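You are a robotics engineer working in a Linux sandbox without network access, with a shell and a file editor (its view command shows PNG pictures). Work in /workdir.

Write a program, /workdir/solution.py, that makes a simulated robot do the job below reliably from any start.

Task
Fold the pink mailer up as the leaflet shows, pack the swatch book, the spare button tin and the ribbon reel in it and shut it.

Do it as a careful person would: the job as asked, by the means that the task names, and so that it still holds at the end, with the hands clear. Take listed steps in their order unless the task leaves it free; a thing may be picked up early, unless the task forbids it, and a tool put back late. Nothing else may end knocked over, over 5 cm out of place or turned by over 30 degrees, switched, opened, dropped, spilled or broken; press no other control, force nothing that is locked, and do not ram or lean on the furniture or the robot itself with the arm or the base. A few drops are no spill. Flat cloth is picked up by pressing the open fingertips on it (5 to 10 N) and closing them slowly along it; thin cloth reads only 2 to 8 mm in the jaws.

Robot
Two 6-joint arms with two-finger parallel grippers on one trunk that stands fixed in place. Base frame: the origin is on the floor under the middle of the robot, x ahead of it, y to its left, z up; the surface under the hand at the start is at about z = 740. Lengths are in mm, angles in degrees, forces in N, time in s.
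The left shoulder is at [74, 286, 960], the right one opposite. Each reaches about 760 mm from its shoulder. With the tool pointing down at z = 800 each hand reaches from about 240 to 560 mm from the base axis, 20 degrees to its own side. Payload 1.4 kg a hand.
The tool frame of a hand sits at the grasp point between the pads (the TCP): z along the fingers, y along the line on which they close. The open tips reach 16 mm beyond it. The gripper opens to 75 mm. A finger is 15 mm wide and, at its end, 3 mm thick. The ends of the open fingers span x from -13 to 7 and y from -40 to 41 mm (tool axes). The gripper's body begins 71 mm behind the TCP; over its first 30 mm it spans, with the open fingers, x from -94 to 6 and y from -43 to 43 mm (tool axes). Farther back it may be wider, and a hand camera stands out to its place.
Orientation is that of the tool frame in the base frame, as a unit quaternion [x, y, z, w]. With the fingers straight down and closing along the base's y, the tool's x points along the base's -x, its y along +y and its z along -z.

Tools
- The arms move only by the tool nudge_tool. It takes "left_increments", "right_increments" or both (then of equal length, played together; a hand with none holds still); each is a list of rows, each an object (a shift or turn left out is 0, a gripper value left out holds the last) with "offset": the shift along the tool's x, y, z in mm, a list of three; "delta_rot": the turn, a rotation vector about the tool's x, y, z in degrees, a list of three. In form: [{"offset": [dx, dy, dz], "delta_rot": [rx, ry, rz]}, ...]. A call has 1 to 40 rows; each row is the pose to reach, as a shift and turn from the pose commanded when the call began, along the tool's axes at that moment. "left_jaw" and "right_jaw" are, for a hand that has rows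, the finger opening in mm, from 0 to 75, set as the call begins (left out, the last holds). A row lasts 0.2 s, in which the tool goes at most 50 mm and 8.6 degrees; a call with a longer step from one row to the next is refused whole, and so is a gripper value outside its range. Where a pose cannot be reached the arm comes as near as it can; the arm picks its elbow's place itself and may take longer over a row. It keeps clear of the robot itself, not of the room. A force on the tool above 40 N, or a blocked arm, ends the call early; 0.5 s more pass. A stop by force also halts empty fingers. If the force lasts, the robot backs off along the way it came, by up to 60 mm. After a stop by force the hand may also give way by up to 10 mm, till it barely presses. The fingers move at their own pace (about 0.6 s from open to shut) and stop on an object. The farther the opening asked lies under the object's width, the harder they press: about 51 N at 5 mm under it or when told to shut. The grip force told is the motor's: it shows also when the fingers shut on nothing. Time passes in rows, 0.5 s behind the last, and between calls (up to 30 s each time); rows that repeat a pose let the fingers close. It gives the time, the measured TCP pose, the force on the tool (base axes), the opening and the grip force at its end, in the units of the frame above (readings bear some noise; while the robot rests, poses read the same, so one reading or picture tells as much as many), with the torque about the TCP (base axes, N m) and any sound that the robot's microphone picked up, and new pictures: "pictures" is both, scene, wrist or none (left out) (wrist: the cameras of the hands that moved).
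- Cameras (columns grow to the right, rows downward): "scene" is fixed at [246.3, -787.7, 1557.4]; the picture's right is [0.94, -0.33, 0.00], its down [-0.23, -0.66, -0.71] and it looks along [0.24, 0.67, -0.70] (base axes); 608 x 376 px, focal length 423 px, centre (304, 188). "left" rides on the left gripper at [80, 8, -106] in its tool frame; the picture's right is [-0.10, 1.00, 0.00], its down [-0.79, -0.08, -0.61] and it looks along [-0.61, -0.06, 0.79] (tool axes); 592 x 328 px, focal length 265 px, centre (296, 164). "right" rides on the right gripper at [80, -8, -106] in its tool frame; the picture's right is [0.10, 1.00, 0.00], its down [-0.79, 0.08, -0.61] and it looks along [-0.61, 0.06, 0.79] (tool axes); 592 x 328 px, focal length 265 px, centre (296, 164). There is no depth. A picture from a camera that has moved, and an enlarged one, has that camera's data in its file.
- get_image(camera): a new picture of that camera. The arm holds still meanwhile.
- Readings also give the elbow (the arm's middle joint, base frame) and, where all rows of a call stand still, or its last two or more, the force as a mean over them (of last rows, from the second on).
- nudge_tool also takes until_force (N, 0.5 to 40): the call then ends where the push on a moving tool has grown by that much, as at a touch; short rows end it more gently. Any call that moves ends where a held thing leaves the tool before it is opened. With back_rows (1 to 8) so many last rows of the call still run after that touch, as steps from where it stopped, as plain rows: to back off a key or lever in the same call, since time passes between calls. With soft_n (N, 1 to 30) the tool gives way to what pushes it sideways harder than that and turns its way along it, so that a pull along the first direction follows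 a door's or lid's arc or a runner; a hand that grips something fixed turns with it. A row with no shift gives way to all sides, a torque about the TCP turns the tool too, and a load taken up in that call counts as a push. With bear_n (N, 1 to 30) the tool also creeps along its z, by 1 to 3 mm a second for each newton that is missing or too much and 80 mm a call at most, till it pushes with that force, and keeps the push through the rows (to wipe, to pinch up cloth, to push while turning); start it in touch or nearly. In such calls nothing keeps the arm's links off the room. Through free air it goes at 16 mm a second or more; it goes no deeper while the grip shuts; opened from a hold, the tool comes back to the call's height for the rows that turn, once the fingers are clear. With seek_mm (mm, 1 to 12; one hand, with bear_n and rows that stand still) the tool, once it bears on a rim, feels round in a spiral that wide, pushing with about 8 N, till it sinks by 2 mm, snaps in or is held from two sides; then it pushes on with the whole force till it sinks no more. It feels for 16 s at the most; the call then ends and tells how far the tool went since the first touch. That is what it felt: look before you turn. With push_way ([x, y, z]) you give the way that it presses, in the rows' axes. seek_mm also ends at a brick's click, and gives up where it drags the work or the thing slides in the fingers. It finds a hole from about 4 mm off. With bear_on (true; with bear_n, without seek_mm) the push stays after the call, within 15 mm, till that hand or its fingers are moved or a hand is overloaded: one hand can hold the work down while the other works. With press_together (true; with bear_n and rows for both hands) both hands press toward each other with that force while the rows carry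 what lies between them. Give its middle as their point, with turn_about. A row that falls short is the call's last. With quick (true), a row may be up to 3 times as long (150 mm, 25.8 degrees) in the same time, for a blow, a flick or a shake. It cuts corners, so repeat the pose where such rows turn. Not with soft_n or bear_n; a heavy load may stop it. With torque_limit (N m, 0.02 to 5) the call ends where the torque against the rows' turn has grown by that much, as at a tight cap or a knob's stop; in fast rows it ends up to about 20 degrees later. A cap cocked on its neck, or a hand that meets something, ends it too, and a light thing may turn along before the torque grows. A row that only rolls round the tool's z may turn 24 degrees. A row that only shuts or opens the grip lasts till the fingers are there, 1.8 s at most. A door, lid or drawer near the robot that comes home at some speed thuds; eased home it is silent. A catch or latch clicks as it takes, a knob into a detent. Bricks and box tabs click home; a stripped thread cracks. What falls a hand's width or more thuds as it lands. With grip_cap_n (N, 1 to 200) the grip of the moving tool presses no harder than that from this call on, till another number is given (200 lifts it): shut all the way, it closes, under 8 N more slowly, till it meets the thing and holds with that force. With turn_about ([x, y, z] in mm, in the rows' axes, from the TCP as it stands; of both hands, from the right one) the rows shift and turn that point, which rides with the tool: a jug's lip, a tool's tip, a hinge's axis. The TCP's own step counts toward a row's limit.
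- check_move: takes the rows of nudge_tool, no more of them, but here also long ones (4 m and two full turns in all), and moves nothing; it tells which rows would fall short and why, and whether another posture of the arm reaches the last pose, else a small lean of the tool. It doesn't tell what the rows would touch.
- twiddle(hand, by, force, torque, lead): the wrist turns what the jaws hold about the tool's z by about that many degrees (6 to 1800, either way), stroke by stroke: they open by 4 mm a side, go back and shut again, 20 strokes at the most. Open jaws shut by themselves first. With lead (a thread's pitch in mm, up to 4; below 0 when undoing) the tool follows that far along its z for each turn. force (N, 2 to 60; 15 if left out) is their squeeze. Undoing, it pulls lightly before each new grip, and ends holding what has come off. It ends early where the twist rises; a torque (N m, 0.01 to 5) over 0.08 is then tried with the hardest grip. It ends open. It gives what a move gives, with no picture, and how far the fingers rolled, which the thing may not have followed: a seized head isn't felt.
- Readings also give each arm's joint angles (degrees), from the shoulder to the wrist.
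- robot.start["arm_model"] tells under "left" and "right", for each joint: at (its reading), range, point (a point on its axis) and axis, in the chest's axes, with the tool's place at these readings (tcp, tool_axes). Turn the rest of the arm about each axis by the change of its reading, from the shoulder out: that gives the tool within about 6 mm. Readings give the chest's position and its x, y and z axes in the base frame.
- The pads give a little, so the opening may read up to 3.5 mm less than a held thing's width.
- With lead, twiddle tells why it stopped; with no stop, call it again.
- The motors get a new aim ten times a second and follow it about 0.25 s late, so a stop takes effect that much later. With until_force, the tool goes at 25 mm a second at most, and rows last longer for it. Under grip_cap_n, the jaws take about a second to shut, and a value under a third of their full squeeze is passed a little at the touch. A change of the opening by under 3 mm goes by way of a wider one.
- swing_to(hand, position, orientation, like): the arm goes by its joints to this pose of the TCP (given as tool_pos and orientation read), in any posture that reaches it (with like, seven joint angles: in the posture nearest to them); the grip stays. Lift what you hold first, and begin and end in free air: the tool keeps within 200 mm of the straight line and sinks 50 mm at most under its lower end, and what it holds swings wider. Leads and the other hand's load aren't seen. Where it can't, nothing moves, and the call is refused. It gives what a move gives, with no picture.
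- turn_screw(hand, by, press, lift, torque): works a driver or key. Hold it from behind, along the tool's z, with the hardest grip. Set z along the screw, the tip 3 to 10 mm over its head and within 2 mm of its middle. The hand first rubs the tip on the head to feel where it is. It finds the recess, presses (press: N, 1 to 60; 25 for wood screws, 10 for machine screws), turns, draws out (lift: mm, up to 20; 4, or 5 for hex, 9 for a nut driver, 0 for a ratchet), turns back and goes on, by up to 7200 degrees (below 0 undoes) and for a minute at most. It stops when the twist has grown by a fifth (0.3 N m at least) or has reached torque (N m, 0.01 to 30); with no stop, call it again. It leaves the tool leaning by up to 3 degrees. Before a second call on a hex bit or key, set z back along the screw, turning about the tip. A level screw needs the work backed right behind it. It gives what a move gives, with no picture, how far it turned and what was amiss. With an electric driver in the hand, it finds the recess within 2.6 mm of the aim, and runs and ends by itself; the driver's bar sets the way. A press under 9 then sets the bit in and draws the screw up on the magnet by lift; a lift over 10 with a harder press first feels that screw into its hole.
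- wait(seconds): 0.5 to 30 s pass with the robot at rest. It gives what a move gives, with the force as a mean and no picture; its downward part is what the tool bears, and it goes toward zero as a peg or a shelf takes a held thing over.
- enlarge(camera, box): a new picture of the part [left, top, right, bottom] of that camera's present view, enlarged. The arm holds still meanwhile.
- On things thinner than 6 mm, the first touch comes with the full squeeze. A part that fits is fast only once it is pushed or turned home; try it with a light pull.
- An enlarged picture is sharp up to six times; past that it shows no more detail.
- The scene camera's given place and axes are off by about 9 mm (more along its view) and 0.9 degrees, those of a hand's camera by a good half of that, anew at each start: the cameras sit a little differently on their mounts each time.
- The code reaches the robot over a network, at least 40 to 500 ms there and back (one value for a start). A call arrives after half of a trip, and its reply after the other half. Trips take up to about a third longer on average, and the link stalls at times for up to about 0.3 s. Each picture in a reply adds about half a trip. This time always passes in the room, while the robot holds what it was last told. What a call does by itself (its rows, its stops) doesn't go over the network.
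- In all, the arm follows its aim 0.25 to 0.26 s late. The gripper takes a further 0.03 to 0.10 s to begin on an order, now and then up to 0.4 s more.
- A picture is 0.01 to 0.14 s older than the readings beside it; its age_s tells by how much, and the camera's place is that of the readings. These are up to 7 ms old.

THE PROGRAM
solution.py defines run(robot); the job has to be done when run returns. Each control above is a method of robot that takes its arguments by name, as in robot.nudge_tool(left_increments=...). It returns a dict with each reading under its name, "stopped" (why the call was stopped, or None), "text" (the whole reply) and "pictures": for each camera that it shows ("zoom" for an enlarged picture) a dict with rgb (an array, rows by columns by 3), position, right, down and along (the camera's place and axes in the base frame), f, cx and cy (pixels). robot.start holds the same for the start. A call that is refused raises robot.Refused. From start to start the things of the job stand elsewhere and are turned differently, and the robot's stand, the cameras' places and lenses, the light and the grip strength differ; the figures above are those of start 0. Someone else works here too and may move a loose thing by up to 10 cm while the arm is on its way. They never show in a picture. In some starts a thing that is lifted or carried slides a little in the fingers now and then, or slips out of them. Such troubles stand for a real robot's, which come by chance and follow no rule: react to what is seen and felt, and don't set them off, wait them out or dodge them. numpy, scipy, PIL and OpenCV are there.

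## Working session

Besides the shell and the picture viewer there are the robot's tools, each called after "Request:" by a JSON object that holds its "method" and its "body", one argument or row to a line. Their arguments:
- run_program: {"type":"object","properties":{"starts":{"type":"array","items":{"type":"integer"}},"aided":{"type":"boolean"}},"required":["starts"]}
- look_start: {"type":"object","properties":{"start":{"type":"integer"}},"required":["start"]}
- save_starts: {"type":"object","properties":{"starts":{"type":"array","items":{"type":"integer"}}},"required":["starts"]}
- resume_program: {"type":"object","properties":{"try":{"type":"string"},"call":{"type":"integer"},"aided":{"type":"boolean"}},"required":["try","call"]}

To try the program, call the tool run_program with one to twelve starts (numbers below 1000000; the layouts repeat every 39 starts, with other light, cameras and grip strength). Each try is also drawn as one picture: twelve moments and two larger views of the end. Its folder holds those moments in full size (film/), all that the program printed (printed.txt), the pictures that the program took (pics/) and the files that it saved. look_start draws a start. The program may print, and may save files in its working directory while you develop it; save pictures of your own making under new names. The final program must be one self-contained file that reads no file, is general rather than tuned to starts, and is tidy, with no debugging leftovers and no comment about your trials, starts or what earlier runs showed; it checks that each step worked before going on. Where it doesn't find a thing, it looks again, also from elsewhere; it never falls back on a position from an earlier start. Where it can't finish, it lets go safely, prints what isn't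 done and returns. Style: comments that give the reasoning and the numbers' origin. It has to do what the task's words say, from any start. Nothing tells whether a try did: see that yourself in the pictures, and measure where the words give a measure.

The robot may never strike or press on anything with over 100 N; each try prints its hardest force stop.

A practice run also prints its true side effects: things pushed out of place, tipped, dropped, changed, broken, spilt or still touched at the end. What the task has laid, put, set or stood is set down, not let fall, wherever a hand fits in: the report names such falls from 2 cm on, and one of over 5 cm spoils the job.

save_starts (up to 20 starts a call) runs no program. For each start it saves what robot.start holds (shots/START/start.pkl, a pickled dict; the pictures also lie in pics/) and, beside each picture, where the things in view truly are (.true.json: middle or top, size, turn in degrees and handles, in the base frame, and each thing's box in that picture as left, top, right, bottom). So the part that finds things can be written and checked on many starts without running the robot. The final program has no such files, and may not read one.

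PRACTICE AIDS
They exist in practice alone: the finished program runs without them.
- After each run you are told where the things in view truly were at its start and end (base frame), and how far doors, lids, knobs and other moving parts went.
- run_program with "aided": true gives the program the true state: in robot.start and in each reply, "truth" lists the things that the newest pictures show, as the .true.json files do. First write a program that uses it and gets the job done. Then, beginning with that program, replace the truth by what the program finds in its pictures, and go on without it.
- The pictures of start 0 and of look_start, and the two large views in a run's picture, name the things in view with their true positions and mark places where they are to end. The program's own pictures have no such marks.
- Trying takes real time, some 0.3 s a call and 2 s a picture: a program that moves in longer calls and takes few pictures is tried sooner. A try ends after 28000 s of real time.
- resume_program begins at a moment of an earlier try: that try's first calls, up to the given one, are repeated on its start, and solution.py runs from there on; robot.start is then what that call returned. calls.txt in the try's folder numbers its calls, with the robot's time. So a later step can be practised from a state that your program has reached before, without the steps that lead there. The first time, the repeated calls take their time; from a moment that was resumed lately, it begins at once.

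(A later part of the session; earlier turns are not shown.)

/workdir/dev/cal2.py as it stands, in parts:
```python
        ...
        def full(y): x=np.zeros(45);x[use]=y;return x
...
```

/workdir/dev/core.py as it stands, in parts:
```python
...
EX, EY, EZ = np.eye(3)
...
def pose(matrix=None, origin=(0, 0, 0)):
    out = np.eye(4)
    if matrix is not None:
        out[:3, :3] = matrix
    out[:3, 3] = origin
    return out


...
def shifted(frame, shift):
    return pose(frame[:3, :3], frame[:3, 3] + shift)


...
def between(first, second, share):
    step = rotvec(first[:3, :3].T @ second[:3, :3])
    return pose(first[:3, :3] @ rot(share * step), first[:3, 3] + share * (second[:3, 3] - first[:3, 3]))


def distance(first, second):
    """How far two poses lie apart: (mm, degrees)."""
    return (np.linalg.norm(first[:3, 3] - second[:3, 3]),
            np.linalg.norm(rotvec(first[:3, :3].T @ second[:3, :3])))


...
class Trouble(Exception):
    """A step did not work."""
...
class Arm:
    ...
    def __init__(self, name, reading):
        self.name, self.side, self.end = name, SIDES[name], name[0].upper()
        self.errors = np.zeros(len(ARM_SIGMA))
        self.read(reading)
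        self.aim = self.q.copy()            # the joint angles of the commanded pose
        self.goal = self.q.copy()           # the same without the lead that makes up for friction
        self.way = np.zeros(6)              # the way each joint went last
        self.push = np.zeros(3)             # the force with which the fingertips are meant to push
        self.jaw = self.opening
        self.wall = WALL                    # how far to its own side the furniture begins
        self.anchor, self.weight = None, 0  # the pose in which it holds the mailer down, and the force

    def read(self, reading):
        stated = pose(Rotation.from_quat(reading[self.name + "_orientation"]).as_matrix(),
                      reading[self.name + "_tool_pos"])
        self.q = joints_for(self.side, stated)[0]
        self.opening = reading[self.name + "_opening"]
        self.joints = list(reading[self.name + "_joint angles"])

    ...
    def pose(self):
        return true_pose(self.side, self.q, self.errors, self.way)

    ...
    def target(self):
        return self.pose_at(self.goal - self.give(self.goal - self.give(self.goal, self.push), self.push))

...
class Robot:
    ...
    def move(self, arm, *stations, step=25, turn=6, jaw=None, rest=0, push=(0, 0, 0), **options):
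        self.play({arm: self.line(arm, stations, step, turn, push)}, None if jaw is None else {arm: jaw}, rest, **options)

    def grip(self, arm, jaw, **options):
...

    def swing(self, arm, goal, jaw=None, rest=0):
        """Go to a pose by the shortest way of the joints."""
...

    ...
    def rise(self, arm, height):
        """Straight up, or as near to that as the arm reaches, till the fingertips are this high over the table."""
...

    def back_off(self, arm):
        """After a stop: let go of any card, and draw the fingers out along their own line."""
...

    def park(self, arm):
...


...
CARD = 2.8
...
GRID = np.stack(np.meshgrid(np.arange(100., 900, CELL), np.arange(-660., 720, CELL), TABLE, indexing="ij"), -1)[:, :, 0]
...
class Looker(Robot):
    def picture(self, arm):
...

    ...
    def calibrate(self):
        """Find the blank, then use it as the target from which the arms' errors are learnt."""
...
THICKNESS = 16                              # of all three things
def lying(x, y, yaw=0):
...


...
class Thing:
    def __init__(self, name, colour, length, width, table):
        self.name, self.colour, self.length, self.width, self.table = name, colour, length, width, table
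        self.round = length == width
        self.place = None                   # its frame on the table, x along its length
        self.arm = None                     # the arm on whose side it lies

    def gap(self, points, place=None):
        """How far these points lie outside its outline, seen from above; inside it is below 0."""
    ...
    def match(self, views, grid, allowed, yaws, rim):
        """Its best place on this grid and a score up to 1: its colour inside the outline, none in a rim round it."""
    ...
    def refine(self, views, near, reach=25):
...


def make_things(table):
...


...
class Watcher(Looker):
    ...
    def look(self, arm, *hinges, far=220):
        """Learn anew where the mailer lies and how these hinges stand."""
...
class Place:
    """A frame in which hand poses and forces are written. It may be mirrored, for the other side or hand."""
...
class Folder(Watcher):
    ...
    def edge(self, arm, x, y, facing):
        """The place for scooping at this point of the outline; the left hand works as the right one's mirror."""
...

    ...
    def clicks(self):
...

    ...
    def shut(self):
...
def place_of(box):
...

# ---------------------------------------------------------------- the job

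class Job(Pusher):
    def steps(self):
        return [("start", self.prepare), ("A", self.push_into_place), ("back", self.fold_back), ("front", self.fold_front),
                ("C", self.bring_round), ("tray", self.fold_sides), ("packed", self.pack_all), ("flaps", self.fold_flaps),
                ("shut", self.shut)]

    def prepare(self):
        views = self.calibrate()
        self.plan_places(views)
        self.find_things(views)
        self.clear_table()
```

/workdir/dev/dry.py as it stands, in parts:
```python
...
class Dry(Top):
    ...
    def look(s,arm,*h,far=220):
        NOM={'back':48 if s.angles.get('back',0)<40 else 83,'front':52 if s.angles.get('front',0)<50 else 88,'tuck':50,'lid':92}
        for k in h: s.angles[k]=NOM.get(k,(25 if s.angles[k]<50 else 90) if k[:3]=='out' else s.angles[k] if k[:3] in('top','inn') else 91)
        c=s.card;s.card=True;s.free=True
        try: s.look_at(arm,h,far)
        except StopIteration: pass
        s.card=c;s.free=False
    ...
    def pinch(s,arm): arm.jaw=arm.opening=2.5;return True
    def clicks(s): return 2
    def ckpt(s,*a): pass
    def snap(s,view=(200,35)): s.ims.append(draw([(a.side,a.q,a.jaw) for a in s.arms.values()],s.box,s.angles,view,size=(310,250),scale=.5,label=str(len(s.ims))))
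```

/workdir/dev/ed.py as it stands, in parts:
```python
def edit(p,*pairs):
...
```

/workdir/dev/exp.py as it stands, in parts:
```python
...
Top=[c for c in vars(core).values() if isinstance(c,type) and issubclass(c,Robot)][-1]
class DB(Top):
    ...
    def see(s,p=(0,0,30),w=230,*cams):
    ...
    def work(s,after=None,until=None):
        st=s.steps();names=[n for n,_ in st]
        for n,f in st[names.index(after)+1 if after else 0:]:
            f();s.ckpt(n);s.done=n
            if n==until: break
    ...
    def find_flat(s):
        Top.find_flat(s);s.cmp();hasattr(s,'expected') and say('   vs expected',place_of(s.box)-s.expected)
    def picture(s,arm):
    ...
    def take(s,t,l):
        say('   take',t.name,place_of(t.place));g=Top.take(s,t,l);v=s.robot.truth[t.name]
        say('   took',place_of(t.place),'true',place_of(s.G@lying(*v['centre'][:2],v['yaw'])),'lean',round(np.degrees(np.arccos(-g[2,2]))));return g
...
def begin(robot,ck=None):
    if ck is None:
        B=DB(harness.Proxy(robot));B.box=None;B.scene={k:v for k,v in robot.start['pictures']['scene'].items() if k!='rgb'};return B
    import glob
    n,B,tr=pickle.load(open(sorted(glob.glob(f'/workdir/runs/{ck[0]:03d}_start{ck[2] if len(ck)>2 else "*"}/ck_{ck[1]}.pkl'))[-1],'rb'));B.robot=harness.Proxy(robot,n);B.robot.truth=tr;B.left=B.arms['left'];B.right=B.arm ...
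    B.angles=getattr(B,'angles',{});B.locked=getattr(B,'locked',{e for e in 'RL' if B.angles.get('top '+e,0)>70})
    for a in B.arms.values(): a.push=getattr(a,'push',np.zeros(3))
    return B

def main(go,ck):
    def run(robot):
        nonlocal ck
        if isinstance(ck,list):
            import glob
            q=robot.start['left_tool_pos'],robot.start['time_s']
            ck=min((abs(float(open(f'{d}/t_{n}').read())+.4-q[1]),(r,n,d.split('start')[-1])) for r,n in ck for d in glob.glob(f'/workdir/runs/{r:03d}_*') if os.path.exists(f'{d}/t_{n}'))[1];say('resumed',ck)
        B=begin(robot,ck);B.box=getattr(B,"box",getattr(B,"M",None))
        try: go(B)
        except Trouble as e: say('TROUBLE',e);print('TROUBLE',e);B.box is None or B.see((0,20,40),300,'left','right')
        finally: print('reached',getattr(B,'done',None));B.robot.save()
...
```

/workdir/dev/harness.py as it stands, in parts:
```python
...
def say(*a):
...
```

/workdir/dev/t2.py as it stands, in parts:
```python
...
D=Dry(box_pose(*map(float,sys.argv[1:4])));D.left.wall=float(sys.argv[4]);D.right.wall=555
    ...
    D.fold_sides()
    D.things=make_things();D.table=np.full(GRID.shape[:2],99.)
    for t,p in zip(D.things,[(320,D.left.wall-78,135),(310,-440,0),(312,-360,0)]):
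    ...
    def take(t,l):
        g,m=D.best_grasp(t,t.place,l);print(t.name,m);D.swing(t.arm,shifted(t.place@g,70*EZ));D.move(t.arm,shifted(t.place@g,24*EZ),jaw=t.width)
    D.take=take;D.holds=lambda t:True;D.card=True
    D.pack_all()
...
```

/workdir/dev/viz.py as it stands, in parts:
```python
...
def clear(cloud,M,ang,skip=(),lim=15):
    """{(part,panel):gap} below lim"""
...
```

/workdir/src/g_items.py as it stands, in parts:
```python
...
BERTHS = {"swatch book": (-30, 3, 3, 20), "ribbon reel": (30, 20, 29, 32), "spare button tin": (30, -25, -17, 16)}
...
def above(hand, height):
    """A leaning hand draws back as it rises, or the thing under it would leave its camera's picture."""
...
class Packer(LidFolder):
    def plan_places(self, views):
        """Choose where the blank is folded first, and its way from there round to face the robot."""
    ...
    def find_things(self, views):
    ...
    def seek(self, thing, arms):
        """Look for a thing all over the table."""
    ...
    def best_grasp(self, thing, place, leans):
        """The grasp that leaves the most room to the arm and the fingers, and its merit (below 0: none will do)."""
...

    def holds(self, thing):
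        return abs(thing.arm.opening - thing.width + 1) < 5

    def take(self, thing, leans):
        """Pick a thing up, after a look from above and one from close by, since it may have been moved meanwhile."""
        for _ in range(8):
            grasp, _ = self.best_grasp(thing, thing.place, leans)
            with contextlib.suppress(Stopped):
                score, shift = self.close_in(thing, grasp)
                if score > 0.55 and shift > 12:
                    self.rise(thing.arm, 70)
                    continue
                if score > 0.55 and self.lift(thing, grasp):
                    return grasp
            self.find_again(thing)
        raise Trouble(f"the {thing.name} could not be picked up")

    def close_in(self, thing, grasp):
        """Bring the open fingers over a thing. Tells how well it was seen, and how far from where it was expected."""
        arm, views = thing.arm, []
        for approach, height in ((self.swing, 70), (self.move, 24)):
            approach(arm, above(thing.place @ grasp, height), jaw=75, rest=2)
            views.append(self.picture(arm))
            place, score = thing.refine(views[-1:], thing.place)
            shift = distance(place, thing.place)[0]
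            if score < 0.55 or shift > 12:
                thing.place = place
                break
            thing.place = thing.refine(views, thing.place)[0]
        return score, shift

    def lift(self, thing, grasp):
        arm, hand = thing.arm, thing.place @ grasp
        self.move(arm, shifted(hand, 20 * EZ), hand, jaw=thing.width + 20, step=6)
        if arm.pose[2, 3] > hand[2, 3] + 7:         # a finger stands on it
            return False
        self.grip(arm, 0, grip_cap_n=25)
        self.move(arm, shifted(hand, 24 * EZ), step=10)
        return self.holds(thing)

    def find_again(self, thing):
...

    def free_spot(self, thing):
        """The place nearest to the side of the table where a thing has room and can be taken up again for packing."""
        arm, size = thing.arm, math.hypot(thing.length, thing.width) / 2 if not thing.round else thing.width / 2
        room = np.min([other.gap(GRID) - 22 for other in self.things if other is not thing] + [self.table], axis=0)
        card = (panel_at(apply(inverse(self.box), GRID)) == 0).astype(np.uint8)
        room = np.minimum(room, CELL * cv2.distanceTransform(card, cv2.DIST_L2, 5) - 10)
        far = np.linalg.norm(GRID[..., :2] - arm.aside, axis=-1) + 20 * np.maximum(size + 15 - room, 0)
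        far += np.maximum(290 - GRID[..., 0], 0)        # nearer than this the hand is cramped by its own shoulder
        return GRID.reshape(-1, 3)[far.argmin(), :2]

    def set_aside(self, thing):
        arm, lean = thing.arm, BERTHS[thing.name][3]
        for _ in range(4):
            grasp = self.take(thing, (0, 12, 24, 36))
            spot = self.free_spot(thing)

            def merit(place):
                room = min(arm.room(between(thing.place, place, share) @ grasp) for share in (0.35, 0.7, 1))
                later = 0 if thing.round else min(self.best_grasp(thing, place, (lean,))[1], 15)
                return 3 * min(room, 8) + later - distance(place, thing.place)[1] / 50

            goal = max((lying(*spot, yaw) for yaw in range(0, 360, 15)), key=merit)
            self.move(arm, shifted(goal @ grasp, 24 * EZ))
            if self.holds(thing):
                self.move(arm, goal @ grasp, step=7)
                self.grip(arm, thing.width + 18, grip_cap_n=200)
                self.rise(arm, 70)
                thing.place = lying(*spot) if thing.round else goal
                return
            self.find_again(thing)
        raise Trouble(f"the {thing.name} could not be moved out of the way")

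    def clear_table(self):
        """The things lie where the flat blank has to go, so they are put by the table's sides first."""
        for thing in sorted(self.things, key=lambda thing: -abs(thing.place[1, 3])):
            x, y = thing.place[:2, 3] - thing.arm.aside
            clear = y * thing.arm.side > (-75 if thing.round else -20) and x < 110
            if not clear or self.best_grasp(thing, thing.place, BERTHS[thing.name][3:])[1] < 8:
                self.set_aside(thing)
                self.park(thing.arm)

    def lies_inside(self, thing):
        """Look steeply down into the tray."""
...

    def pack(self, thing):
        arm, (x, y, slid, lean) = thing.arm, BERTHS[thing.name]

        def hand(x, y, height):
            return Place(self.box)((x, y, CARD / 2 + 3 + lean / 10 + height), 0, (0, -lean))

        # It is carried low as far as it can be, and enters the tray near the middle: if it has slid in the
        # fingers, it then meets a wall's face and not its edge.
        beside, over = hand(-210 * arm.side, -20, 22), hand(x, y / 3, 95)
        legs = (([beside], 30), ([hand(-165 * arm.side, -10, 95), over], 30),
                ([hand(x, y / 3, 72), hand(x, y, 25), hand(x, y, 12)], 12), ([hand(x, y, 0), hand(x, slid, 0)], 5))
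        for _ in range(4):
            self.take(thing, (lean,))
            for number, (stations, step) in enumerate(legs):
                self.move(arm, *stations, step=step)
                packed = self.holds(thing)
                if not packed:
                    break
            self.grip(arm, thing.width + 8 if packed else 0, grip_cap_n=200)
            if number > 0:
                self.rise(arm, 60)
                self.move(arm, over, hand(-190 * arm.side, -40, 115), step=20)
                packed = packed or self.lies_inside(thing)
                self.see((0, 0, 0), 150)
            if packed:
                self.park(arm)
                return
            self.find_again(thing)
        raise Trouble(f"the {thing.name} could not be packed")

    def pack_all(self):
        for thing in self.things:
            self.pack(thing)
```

```bash
cd /workdir/dev; python3 - <<'E'
from ed import edit
s=open('../src/h_push.py').read()
s=s[:s.index('\n\n# ---------------------------------------------------------------- the job')]
open('../src/h_push.py','w').write(s)
open('../src/i_job.py','w').write('''

# ---------------------------------------------------------------- the job

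class Job(Pusher):
    def steps(self):
        """The leaflet's order. The things go in before the lid's flaps are folded, which would overhang the tray."""
        return [("clear the table", self.prepare),
                ("push the blank into place", self.push_into_place),
                ("raise the back wall", self.fold_back),
                ("raise the front wall", self.fold_front),
                ("turn the mailer round", self.bring_round),
                ("fold and lock the side walls", self.fold_sides),
                ("pack the three things", self.pack_all),
                ("fold the lid's wings and tuck flap", self.fold_flaps),
                ("shut the lid", self.shut)]

    def prepare(self):
        views = self.calibrate()
        self.plan_places(views)
        self.find_things(views)
        self.clear_table()

    def let_go(self):
        """Set down what is carried, take any push off, and lift both hands clear."""
        for arm in self.arms.values():
            with contextlib.suppress(Trouble, self.robot.Refused):
                if arm.load:
                    self.put_back(arm.load)
                self.move(arm, arm.pose, step=7)
                self.back_off(arm)
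                self.rise(arm, 150)


def run(robot):
    job = Job(robot)
    steps = job.steps()
    for number, (_, step) in enumerate(steps):
        try:
            step()
        except (Trouble, robot.Refused) as trouble:
            job.let_go()
            print(f"Stopped, because {trouble}. Not done:", "; ".join(name for name, _ in steps[number:]))
            return
    print("The mailer is folded, packed and shut.")
''')
edit('src/b_arm.py','''        self.anchor, self.weight = None, 0  # the pose in which it holds the mailer down, and the force
''','''        self.anchor, self.weight = None, 0  # the pose in which it holds the mailer down, and the force
        self.load = None                    # the thing that it carries
''')
s=open('../src/g_items.py').read()
a=s.index('    def holds(self');b=s.index('    def free_spot(')
s=s[:a]+'''    def holds(self, thing):
        """A thing may slip out at any time. The pads give, so the opening reads a little under its width."""
        thing.arm.load = thing if abs(thing.arm.opening - thing.width + 1) < 5 else None
        return thing.arm.load is not None

    def release(self, thing, jaw):
        self.grip(thing.arm, jaw, grip_cap_n=200)
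        thing.arm.load = None

    def take(self, thing, leans):
        """Pick a thing up, after a look from above and one from close by, since it may have been moved meanwhile."""
        for _ in range(8):
            thing.grasp, _ = self.best_grasp(thing, thing.place, leans)
            with contextlib.suppress(Stopped):
                score, shift = self.close_in(thing)
                if score > 0.55 and shift > 12:         # it lies a little aside: plan the grasp anew
                    self.rise(thing.arm, 70)
                    continue
                if score > 0.55 and self.lift(thing):
                    return
            self.find_again(thing)
        raise Trouble(f"the {thing.name} could not be picked up")

    def close_in(self, thing):
        """Bring the open fingers over a thing. Tells how well it was seen, and how far from where it was expected."""
        arm, views = thing.arm, []
        for approach, height in ((self.swing, 70), (self.move, 24)):
            approach(arm, above(thing.place @ thing.grasp, height), jaw=75, rest=2)
            views.append(self.picture(arm))
            place, score = thing.refine(views[-1:], thing.place)
            shift = distance(place, thing.place)[0]
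            if score < 0.55 or shift > 12:
                thing.place = place
                break
            thing.place = thing.refine(views, thing.place)[0]
        return score, shift

    def lift(self, thing):
        arm, hand = thing.arm, thing.place @ thing.grasp
        self.move(arm, shifted(hand, 20 * EZ), hand, jaw=thing.width + 20, step=6)
        if arm.pose[2, 3] > hand[2, 3] + 7:             # a finger stands on it
            return False
        self.grip(arm, 0, grip_cap_n=25)
        self.move(arm, shifted(hand, 24 * EZ), step=10)
        return self.holds(thing)

    def set_down(self, thing, place):
        self.move(thing.arm, place @ thing.grasp, step=7)
        self.release(thing, thing.width + 18)
        self.rise(thing.arm, 70)
        thing.place = lying(*place[:2, 3]) if thing.round else place

    def put_back(self, thing):
        """Return a carried thing to where it was taken from, over the top of the mailer's walls."""
        self.rise(thing.arm, 100)
        self.move(thing.arm, *(above(thing.place @ thing.grasp, height) for height in (90, 24)))
        self.set_down(thing, thing.place)

    def find_again(self, thing):
        arm = thing.arm
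        if arm.load:
            self.put_back(thing)
        self.rise(arm, 20)
        self.release(thing, 75)
        self.rise(arm, 130)
        self.seek(thing, [arm])

'''+s[b:]
a=s.index('    def set_aside(self');b=s.index('    def clear_table(')
s=s[:a]+'''    def set_aside(self, thing):
        arm, lean = thing.arm, BERTHS[thing.name][3]

        def merit(place):
            """The carry has to be within reach, and so has the book's grasp for packing later."""
            room = min(arm.room(between(thing.place, place, share) @ thing.grasp) for share in (0.35, 0.7, 1))
            later = 0 if thing.round else min(self.best_grasp(thing, place, (lean,))[1], 15)
            return 3 * min(room, 8) + later - distance(place, thing.place)[1] / 50

        for _ in range(4):
            self.take(thing, (0, 12, 24, 36))
            spot = self.free_spot(thing)
            goal = max((lying(*spot, yaw) for yaw in range(0, 360, 15)), key=merit)
            with contextlib.suppress(Stopped):
                self.move(arm, shifted(goal @ thing.grasp, 24 * EZ))
            if self.holds(thing) and distance(arm.pose, goal @ thing.grasp)[0] < 60:
                self.set_down(thing, goal)
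                return
            self.find_again(thing)
        raise Trouble(f"the {thing.name} could not be moved out of the way")

'''+s[b:]
a=s.index('    def pack(self');b=s.index('    def pack_all(')
s=s[:a]+'''    def carry_in(self, thing):
        """Carry a thing to its berth, let go there and draw the hand out. Tells whether it lies in the tray.

        It is carried low as far as it can be, and enters the tray near the middle: if it has slid in the fingers,
        it then meets a wall's face and not its edge.
        """
        arm, (x, y, slid, lean) = thing.arm, BERTHS[thing.name]

        def hand(x, y, height):
            return Place(self.box)((x, y, CARD / 2 + 3 + lean / 10 + height), 0, (0, -lean))

        over, outside = hand(x, y / 3, 95), hand(-190 * arm.side, -40, 115)
        self.move(arm, hand(-210 * arm.side, -20, 22), step=30)
        if not self.holds(thing):
            return False
        for stations, step in (([hand(-165 * arm.side, -10, 95), over], 30),
                               ([hand(x, y / 3, 72), hand(x, y, 25), hand(x, y, 12)], 12),
                               ([hand(x, y, 0), hand(x, slid, 0)], 5)):
            self.move(arm, *stations, step=step)
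            if not self.holds(thing):
                break
        held = arm.load is not None
        if held and arm.pose[2, 3] > arm.target[2, 3] + THICKNESS + 10:     # it has caught on a wall
            return False
        self.release(thing, thing.width + 8 if held else 0)
        self.rise(arm, 60)
        self.move(arm, over, outside, step=20)
        self.see((0, 0, 0), 150)
        return held or self.lies_inside(thing)

    def pack(self, thing):
        for _ in range(4):
            self.take(thing, BERTHS[thing.name][3:])
            with contextlib.suppress(Stopped):
                if self.carry_in(thing):
                    self.park(thing.arm)
                    return
            self.holds(thing)
            self.find_again(thing)
            self.look(thing.arm)
        raise Trouble(f"the {thing.name} could not be packed")

'''+s[b:]
open('../src/g_items.py','w').write(s)
edit('src/e3_things.py','''        self.arm = None                     # the arm on whose side it lies
''','''        self.arm = None                     # the arm on whose side it lies
        self.grasp = None                   # that hand's pose in its frame
''')
edit('dev/exp.py',"st=s.steps();names=[n for n,_ in st]","names='start A back front C tray packed flaps shut'.split();st=list(zip(names,[f for _,f in s.steps()]))",
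"g=Top.take(s,t,l);v=","Top.take(s,t,l);g=t.grasp;v=",
"    for a in B.arms.values(): a.push=getattr(a,'push',np.zeros(3))","    for a in B.arms.values(): a.load=None\n    B.clicks=0\n    for t in getattr(B,'things',[]): t.table=B.table",
"B.see((0,20,40),300,'left','right')","B.see((0,20,40),300,'left','right');B.let_go()",
";hasattr(s,'expected') and say('   vs expected',place_of(s.box)-s.expected)","")
edit('dev/dry.py',"    def clicks(s): return 2\n","    clicks=property(lambda s:2,lambda s,v:None)\n","'tuck':50,'lid':92}","'tuck':50,'lid':s.angles.get('lid',0)}")
edit('dev/t2.py',"D.things=make_things();D.table=np.full(GRID.shape[:2],99.)","D.table=np.full(GRID.shape[:2],99.);D.things=make_things(D.table)","D.swing(t.arm,shifted(t.place@g,70*EZ));","t.grasp=g;D.swing(t.arm,above(t.place@g,70));","D.holds=lambda t:True","D.holds=lambda t:setattr(t.arm,'load',t) or True")
E
cat > build.py <<'E'
import glob,re
s=''.join(open(f).read() for f in sorted(glob.glob('/workdir/src/*.py')))
open('/workdir/dev/core.py','w').write(s)
open('/workdir/dev/final.py','w').write(''.join(l for l in s.splitlines(True) if not re.match(r'\s*self\.(see|ckpt)\(',l) and '# DEV' not in l))
E
python3 build.py; F=409,114,-8 python3 t2.py 409 114 -8 687 1 2>&1 | cut -c1-200 | tail -50
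```

```text
fold_front:1371 l other 15@[-40.  23. 182.]
swatch book 4.567568460059043
take:14 l wall 13@[-600.  -49.   74.]
take:14 l room 4@[-609.  -58.   28.] q[-47.  40.  96.  43. 110.  88.] wall 5@[-609.  -58.   28.]
carry_in:1900 l wristlink/tuck 11@[-30.   3.  18.]
carry_in:1900 l wristlink/tuck 10@[-30.   3.   6.]
retreat:410 l wristlink/tuck 12@[-30.   3.  24.]
ribbon reel 19.700000000000003
spare button tin 22.900000000000002
slide:1215 r room 8@[ 48. -56.  51.] q[  23.   32.  106.   53.   59. -110.]
press:1164 r room 8@[ 48. -56.  50.] q[  23.   32.  106.   53.   59. -110.]
drop_handle:1198 r room 8@[ 48. -56.  50.] q[  23.   32.  106.   53.   59. -110.]
drop_handle:1201 r room 7@[130. -70. 130.] q[  10.   35.   82.   81.   60. -105.]
press:1164 l room 6@[-40. -35.  73.] q[ 54.  22. 117.  11.  92.   3.]
press_lid:1654 r room 7@[130. -70. 130.] q[  10.   35.   82.   81.   60. -105.]
press_lid:1658 r room 7@[130. -70. 130.] q[  10.   35.   82.   81.   60. -105.]
shut:1669 r room 8@[146. -83. 134.]
```

```bash
cd /workdir; ls; wc -l src/*.py dev/final.py; cat solution.py; cat dev/exp.py
```

```text
bak
dev
pics
runs
shots
solution.py
src
start0
    85 src/a_geom.py
   190 src/b_arm.py
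   151 src/c_motion.py
    62 src/d_blank.py
   235 src/e1_vision.py
   161 src/e2_calibrate.py
   128 src/e3_things.py
    86 src/e4_look.py
   576 src/f_ops.py
   252 src/g_items.py
   172 src/h_push.py
    45 src/i_job.py
  2119 dev/final.py
  4262 total
import sys,time
sys.path.insert(0,'/workdir/dev')
from exp import *
def go(B):
    B.work()
run=main(go,None)
from core import *
import core,harness,pickle,os
from harness import say
def _gs(v): return {**v.__dict__,'classes':None,'rgb':v.rgb.astype('u1'),'open':v.open.astype('u1')}
def _ss(v,d): v.classes=None;v.__dict__.update(d);v.rgb=v.rgb.astype('f4');v.open=v.open.astype('f4')
View.__getstate__=_gs;View.__setstate__=_ss
Top=[c for c in vars(core).values() if isinstance(c,type) and issubclass(c,Robot)][-1]
class DB(Top):
    """dev robot: logs every move"""
    def play(s,rows,jaws=None,rest=0,**o):
        try: return Robot.play(s,rows,jaws,rest,**o)
        finally:
            r=s.robot.log[s.robot.n]
            for a in set(rows)|set(jaws or {}):
                s.robot.stops.append((s.robot.n,a.side,a.goal.copy(),a.aim.copy(),a.q.copy(),a.way.copy(),a.push.copy(),a.opening))
                Mi=inverse(s.box) if getattr(s,"box",None) is not None else np.eye(4)
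                f=lambda v,n=0:','.join(f'{x:.{n}f}' for x in v)
                say(f"[{s.robot.n}] {a.name[0]} {f(apply(Mi,a.tip))} off {f(Mi[:3,:3]@(a.tip-apply(a.target,[0,0,TIP])))} F {f(Mi[:3,:3]@a.force(),1)} o{a.opening:.0f}",(r['stopped'] or '')[:60],*[v for k,v in r.items() if k=='heard'])
    def W(s,tip,yaw=0,lean=(0,0),finger=(0,0)):
        """hand pose in the mailer frame (yaw 0: camera to the front)"""
        return s.M@hand_pose(tip,yaw+90,lean,finger)
    def F(s,*f): return s.M[:3,:3]@np.array(f,float)
    def see(s,p=(0,0,30),w=230,*cams):
        c=s.scene;d=apply(s.box,p)-c['position'];z=d@c['along']
        u=c['cx']+c['f']*(d@c['right'])/z;v=c['cy']+c['f']*(d@c['down'])/z;k=w*c['f']/z
        s.call('enlarge',camera='scene',box=[int(x) for x in(max(0,u-k),max(0,v-k*.62),min(608,u+k),min(376,v+k*.62))]);n0=s.robot.n
        for cam in cams: s.call('get_image',camera=cam)
        T=s.robot.truth
        m=T['']
        A={k.replace('right ','R').replace('left ','L').replace(' wall','').replace('wall ','').replace(' ear','E').replace('lid ','').replace(' flap',''):round(v['now']) for k,v in T.items() if 'now' in v and v['n']>=n0};old=getattr(s,'oldA',{});s.oldA={**old,**A}
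        say(f'   SEE {n0}: box',*[int(x) for x in m['centre']],m['yaw'],m['tilt'],*[f'{k}={v}' for k,v in A.items() if abs(v-old.get(k,0))>0])
    def zoom(s,arm,p,w=50):
        u=apply(inverse(camera_mount(arm.side,arm.errors)),p);u=u[:2]/u[2]*264.8+[296,164]
        return s.call('enlarge',camera=arm.name,box=[int(u[0]-w),int(u[1]-w*.55),int(u[0]+w),int(u[1]+w*.55)])
    def peek(s,arm,p,w=60):
        s.zoom(arm,apply(inverse(arm.pose),apply(s.box,p)),w)
    def trueA(s):
        import re
        A={}
        for k,v in s.robot.truth.items():
            if 'now' in v:
                e={'right':' R','left ':' L'}.get(k[:5],'');k=re.sub('right |left | wall$| flap|wall ','',k).replace('lid wing','wing');A[k+e]=(v['now'],v['n'])
        return A
    def look(s,arm,*h,far=220):
        n0=s.robot.n;prior=s.box,dict(s.angles);F=None
        try: F=Top.look(s,arm,*h,far=far)
        finally:
            b=s.box;s.see((0,20,40),260);A=s.trueA();T=s.trueM();s.box=b
            s.robot.looks.append(dict(n=n0,arm=arm.name,hinges=h,views=pickle.dumps(s._V),prior=prior,box=T,angles=A,locked=set(s.locked),other=s.other(arm).pose,tilt=s.robot.truth['']['tilt']));del s._V
            say('   LOOK',arm.name,place_of(T),'prior off',apply(inverse(T),prior[0][:3,3])[:2],'err',apply(inverse(T),b[:3,3])[:2],rotvec(inverse(T)@b)[2].round(1),F and f'met {F.met.sum()} {F.share:.2f}',{k:(round(s.angles[k]),round(A[k][0]) if A[k][1]>n0 else None) for k in h})
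    def look_at(s,*a):
        s._V=Top.look_at(s,*a);return s._V
    def calibrate(s):
        v=Top.calibrate(s);s.gauge();say('misfit',len(s.misfit),np.sqrt((s.misfit**2).mean()).round(2));del s.views;return v
    def work(s,after=None,until=None):
        names='start A back front C tray packed flaps shut'.split();st=list(zip(names,[f for _,f in s.steps()]))
        for n,f in st[names.index(after)+1 if after else 0:]:
            f();s.ckpt(n);s.done=n
            if n==until: break
    def trueM(s):
        T=s.robot.truth;n=T['']['n']
        LOC={'right outer wall':(93.2,0),'left outer wall':(-93.2,0),'front wall':(0,-56.5),'back wall':(0,56.5)}
        a=[0j];b=[complex(*T['']['centre'][:2])];ys=[]
        for k,v in LOC.items():
            if k in T and T[k]['n']==n: a.append(complex(*v));b.append(complex(*T[k]['pivot'][:2]))
        a=np.array(a);b=np.array(b);r=np.vdot(a-a.mean(),b-b.mean())+1e4*np.exp(1j*np.radians(T['']['yaw']));r/=abs(r);c=b.mean()-r*a.mean()
        s.M=getattr(s,'G',np.eye(4))@box_pose(c.real,c.imag,np.degrees(np.angle(r)));s.box=s.M;return s.M
    def gauge(s):
        est=s.box;s.G=np.eye(4);s.G=est@inverse(s.trueM());s.box=est
        say('gauge',s.box[:2,3]-s.M[:2,3],rotvec(s.G)[2].round(2))
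    def cmp(s,tag=''):
        b=s.box;T=s.trueM();s.box=b;say(f'   {tag} box',place_of(b),'err',apply(inverse(T),b[:3,3])[:2],rotvec(inverse(T)@b)[2].round(1))
    def find_flat(s):
        Top.find_flat(s);s.cmp()
    def picture(s,arm):
        v=Top.picture(s,arm);s.robot.views.append((s.robot.n,v.arm.name,v.q,v.way,v.arm.opening,s.box,dict(s.angles)));return v
    def take(s,t,l):
        say('   take',t.name,place_of(t.place));Top.take(s,t,l);g=t.grasp;v=s.robot.truth[t.name]
        say('   took',place_of(t.place),'true',place_of(s.G@lying(*v['centre'][:2],v['yaw'])),'lean',round(np.degrees(np.arccos(-g[2,2]))));return g
    def find_again(s,t): say('   AGAIN',t.name);Top.find_again(s,t)
    def ckpt(s,name):
        r=s.robot;s.robot=None;pickle.dump((r.n,s,r.truth),open(f'ck_{name}.pkl','wb'));s.robot=r;open(f't_{name}','w').write(str([v['time_s'] for v in r.log.values() if 'time_s' in v][-1]));say('CKPT',name,r.n)
def load(run,name,start='*'):
    import glob
    return pickle.load(open(sorted(glob.glob(f'/workdir/runs/{run:03d}_start{start}/ck_{name}.pkl'))[-1],'rb'))
def begin(robot,ck=None):
    if ck is None:
        B=DB(harness.Proxy(robot));B.box=None;B.scene={k:v for k,v in robot.start['pictures']['scene'].items() if k!='rgb'};return B
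    import glob
    n,B,tr=pickle.load(open(sorted(glob.glob(f'/workdir/runs/{ck[0]:03d}_start{ck[2] if len(ck)>2 else "*"}/ck_{ck[1]}.pkl'))[-1],'rb'));B.robot=harness.Proxy(robot,n);B.robot.truth=tr;B.left=B.arms['left'];B.right=B.arms['right']
    B.angles=getattr(B,'angles',{});B.locked=getattr(B,'locked',{e for e in 'RL' if B.angles.get('top '+e,0)>70})
    for a in B.arms.values(): a.load=None
    B.clicks=0
    for t in getattr(B,'things',[]): t.table=B.table
    return B

def main(go,ck):
    def run(robot):
        nonlocal ck
        if isinstance(ck,list):
            import glob
            q=robot.start['left_tool_pos'],robot.start['time_s']
            ck=min((abs(float(open(f'{d}/t_{n}').read())+.4-q[1]),(r,n,d.split('start')[-1])) for r,n in ck for d in glob.glob(f'/workdir/runs/{r:03d}_*') if os.path.exists(f'{d}/t_{n}'))[1];say('resumed',ck)
        B=begin(robot,ck);B.box=getattr(B,"box",getattr(B,"M",None))
        try: go(B)
        except Trouble as e: say('TROUBLE',e);print('TROUBLE',e);B.box is None or B.see((0,20,40),300,'left','right');B.let_go()
        finally: print('reached',getattr(B,'done',None));B.robot.save()
    return run
```

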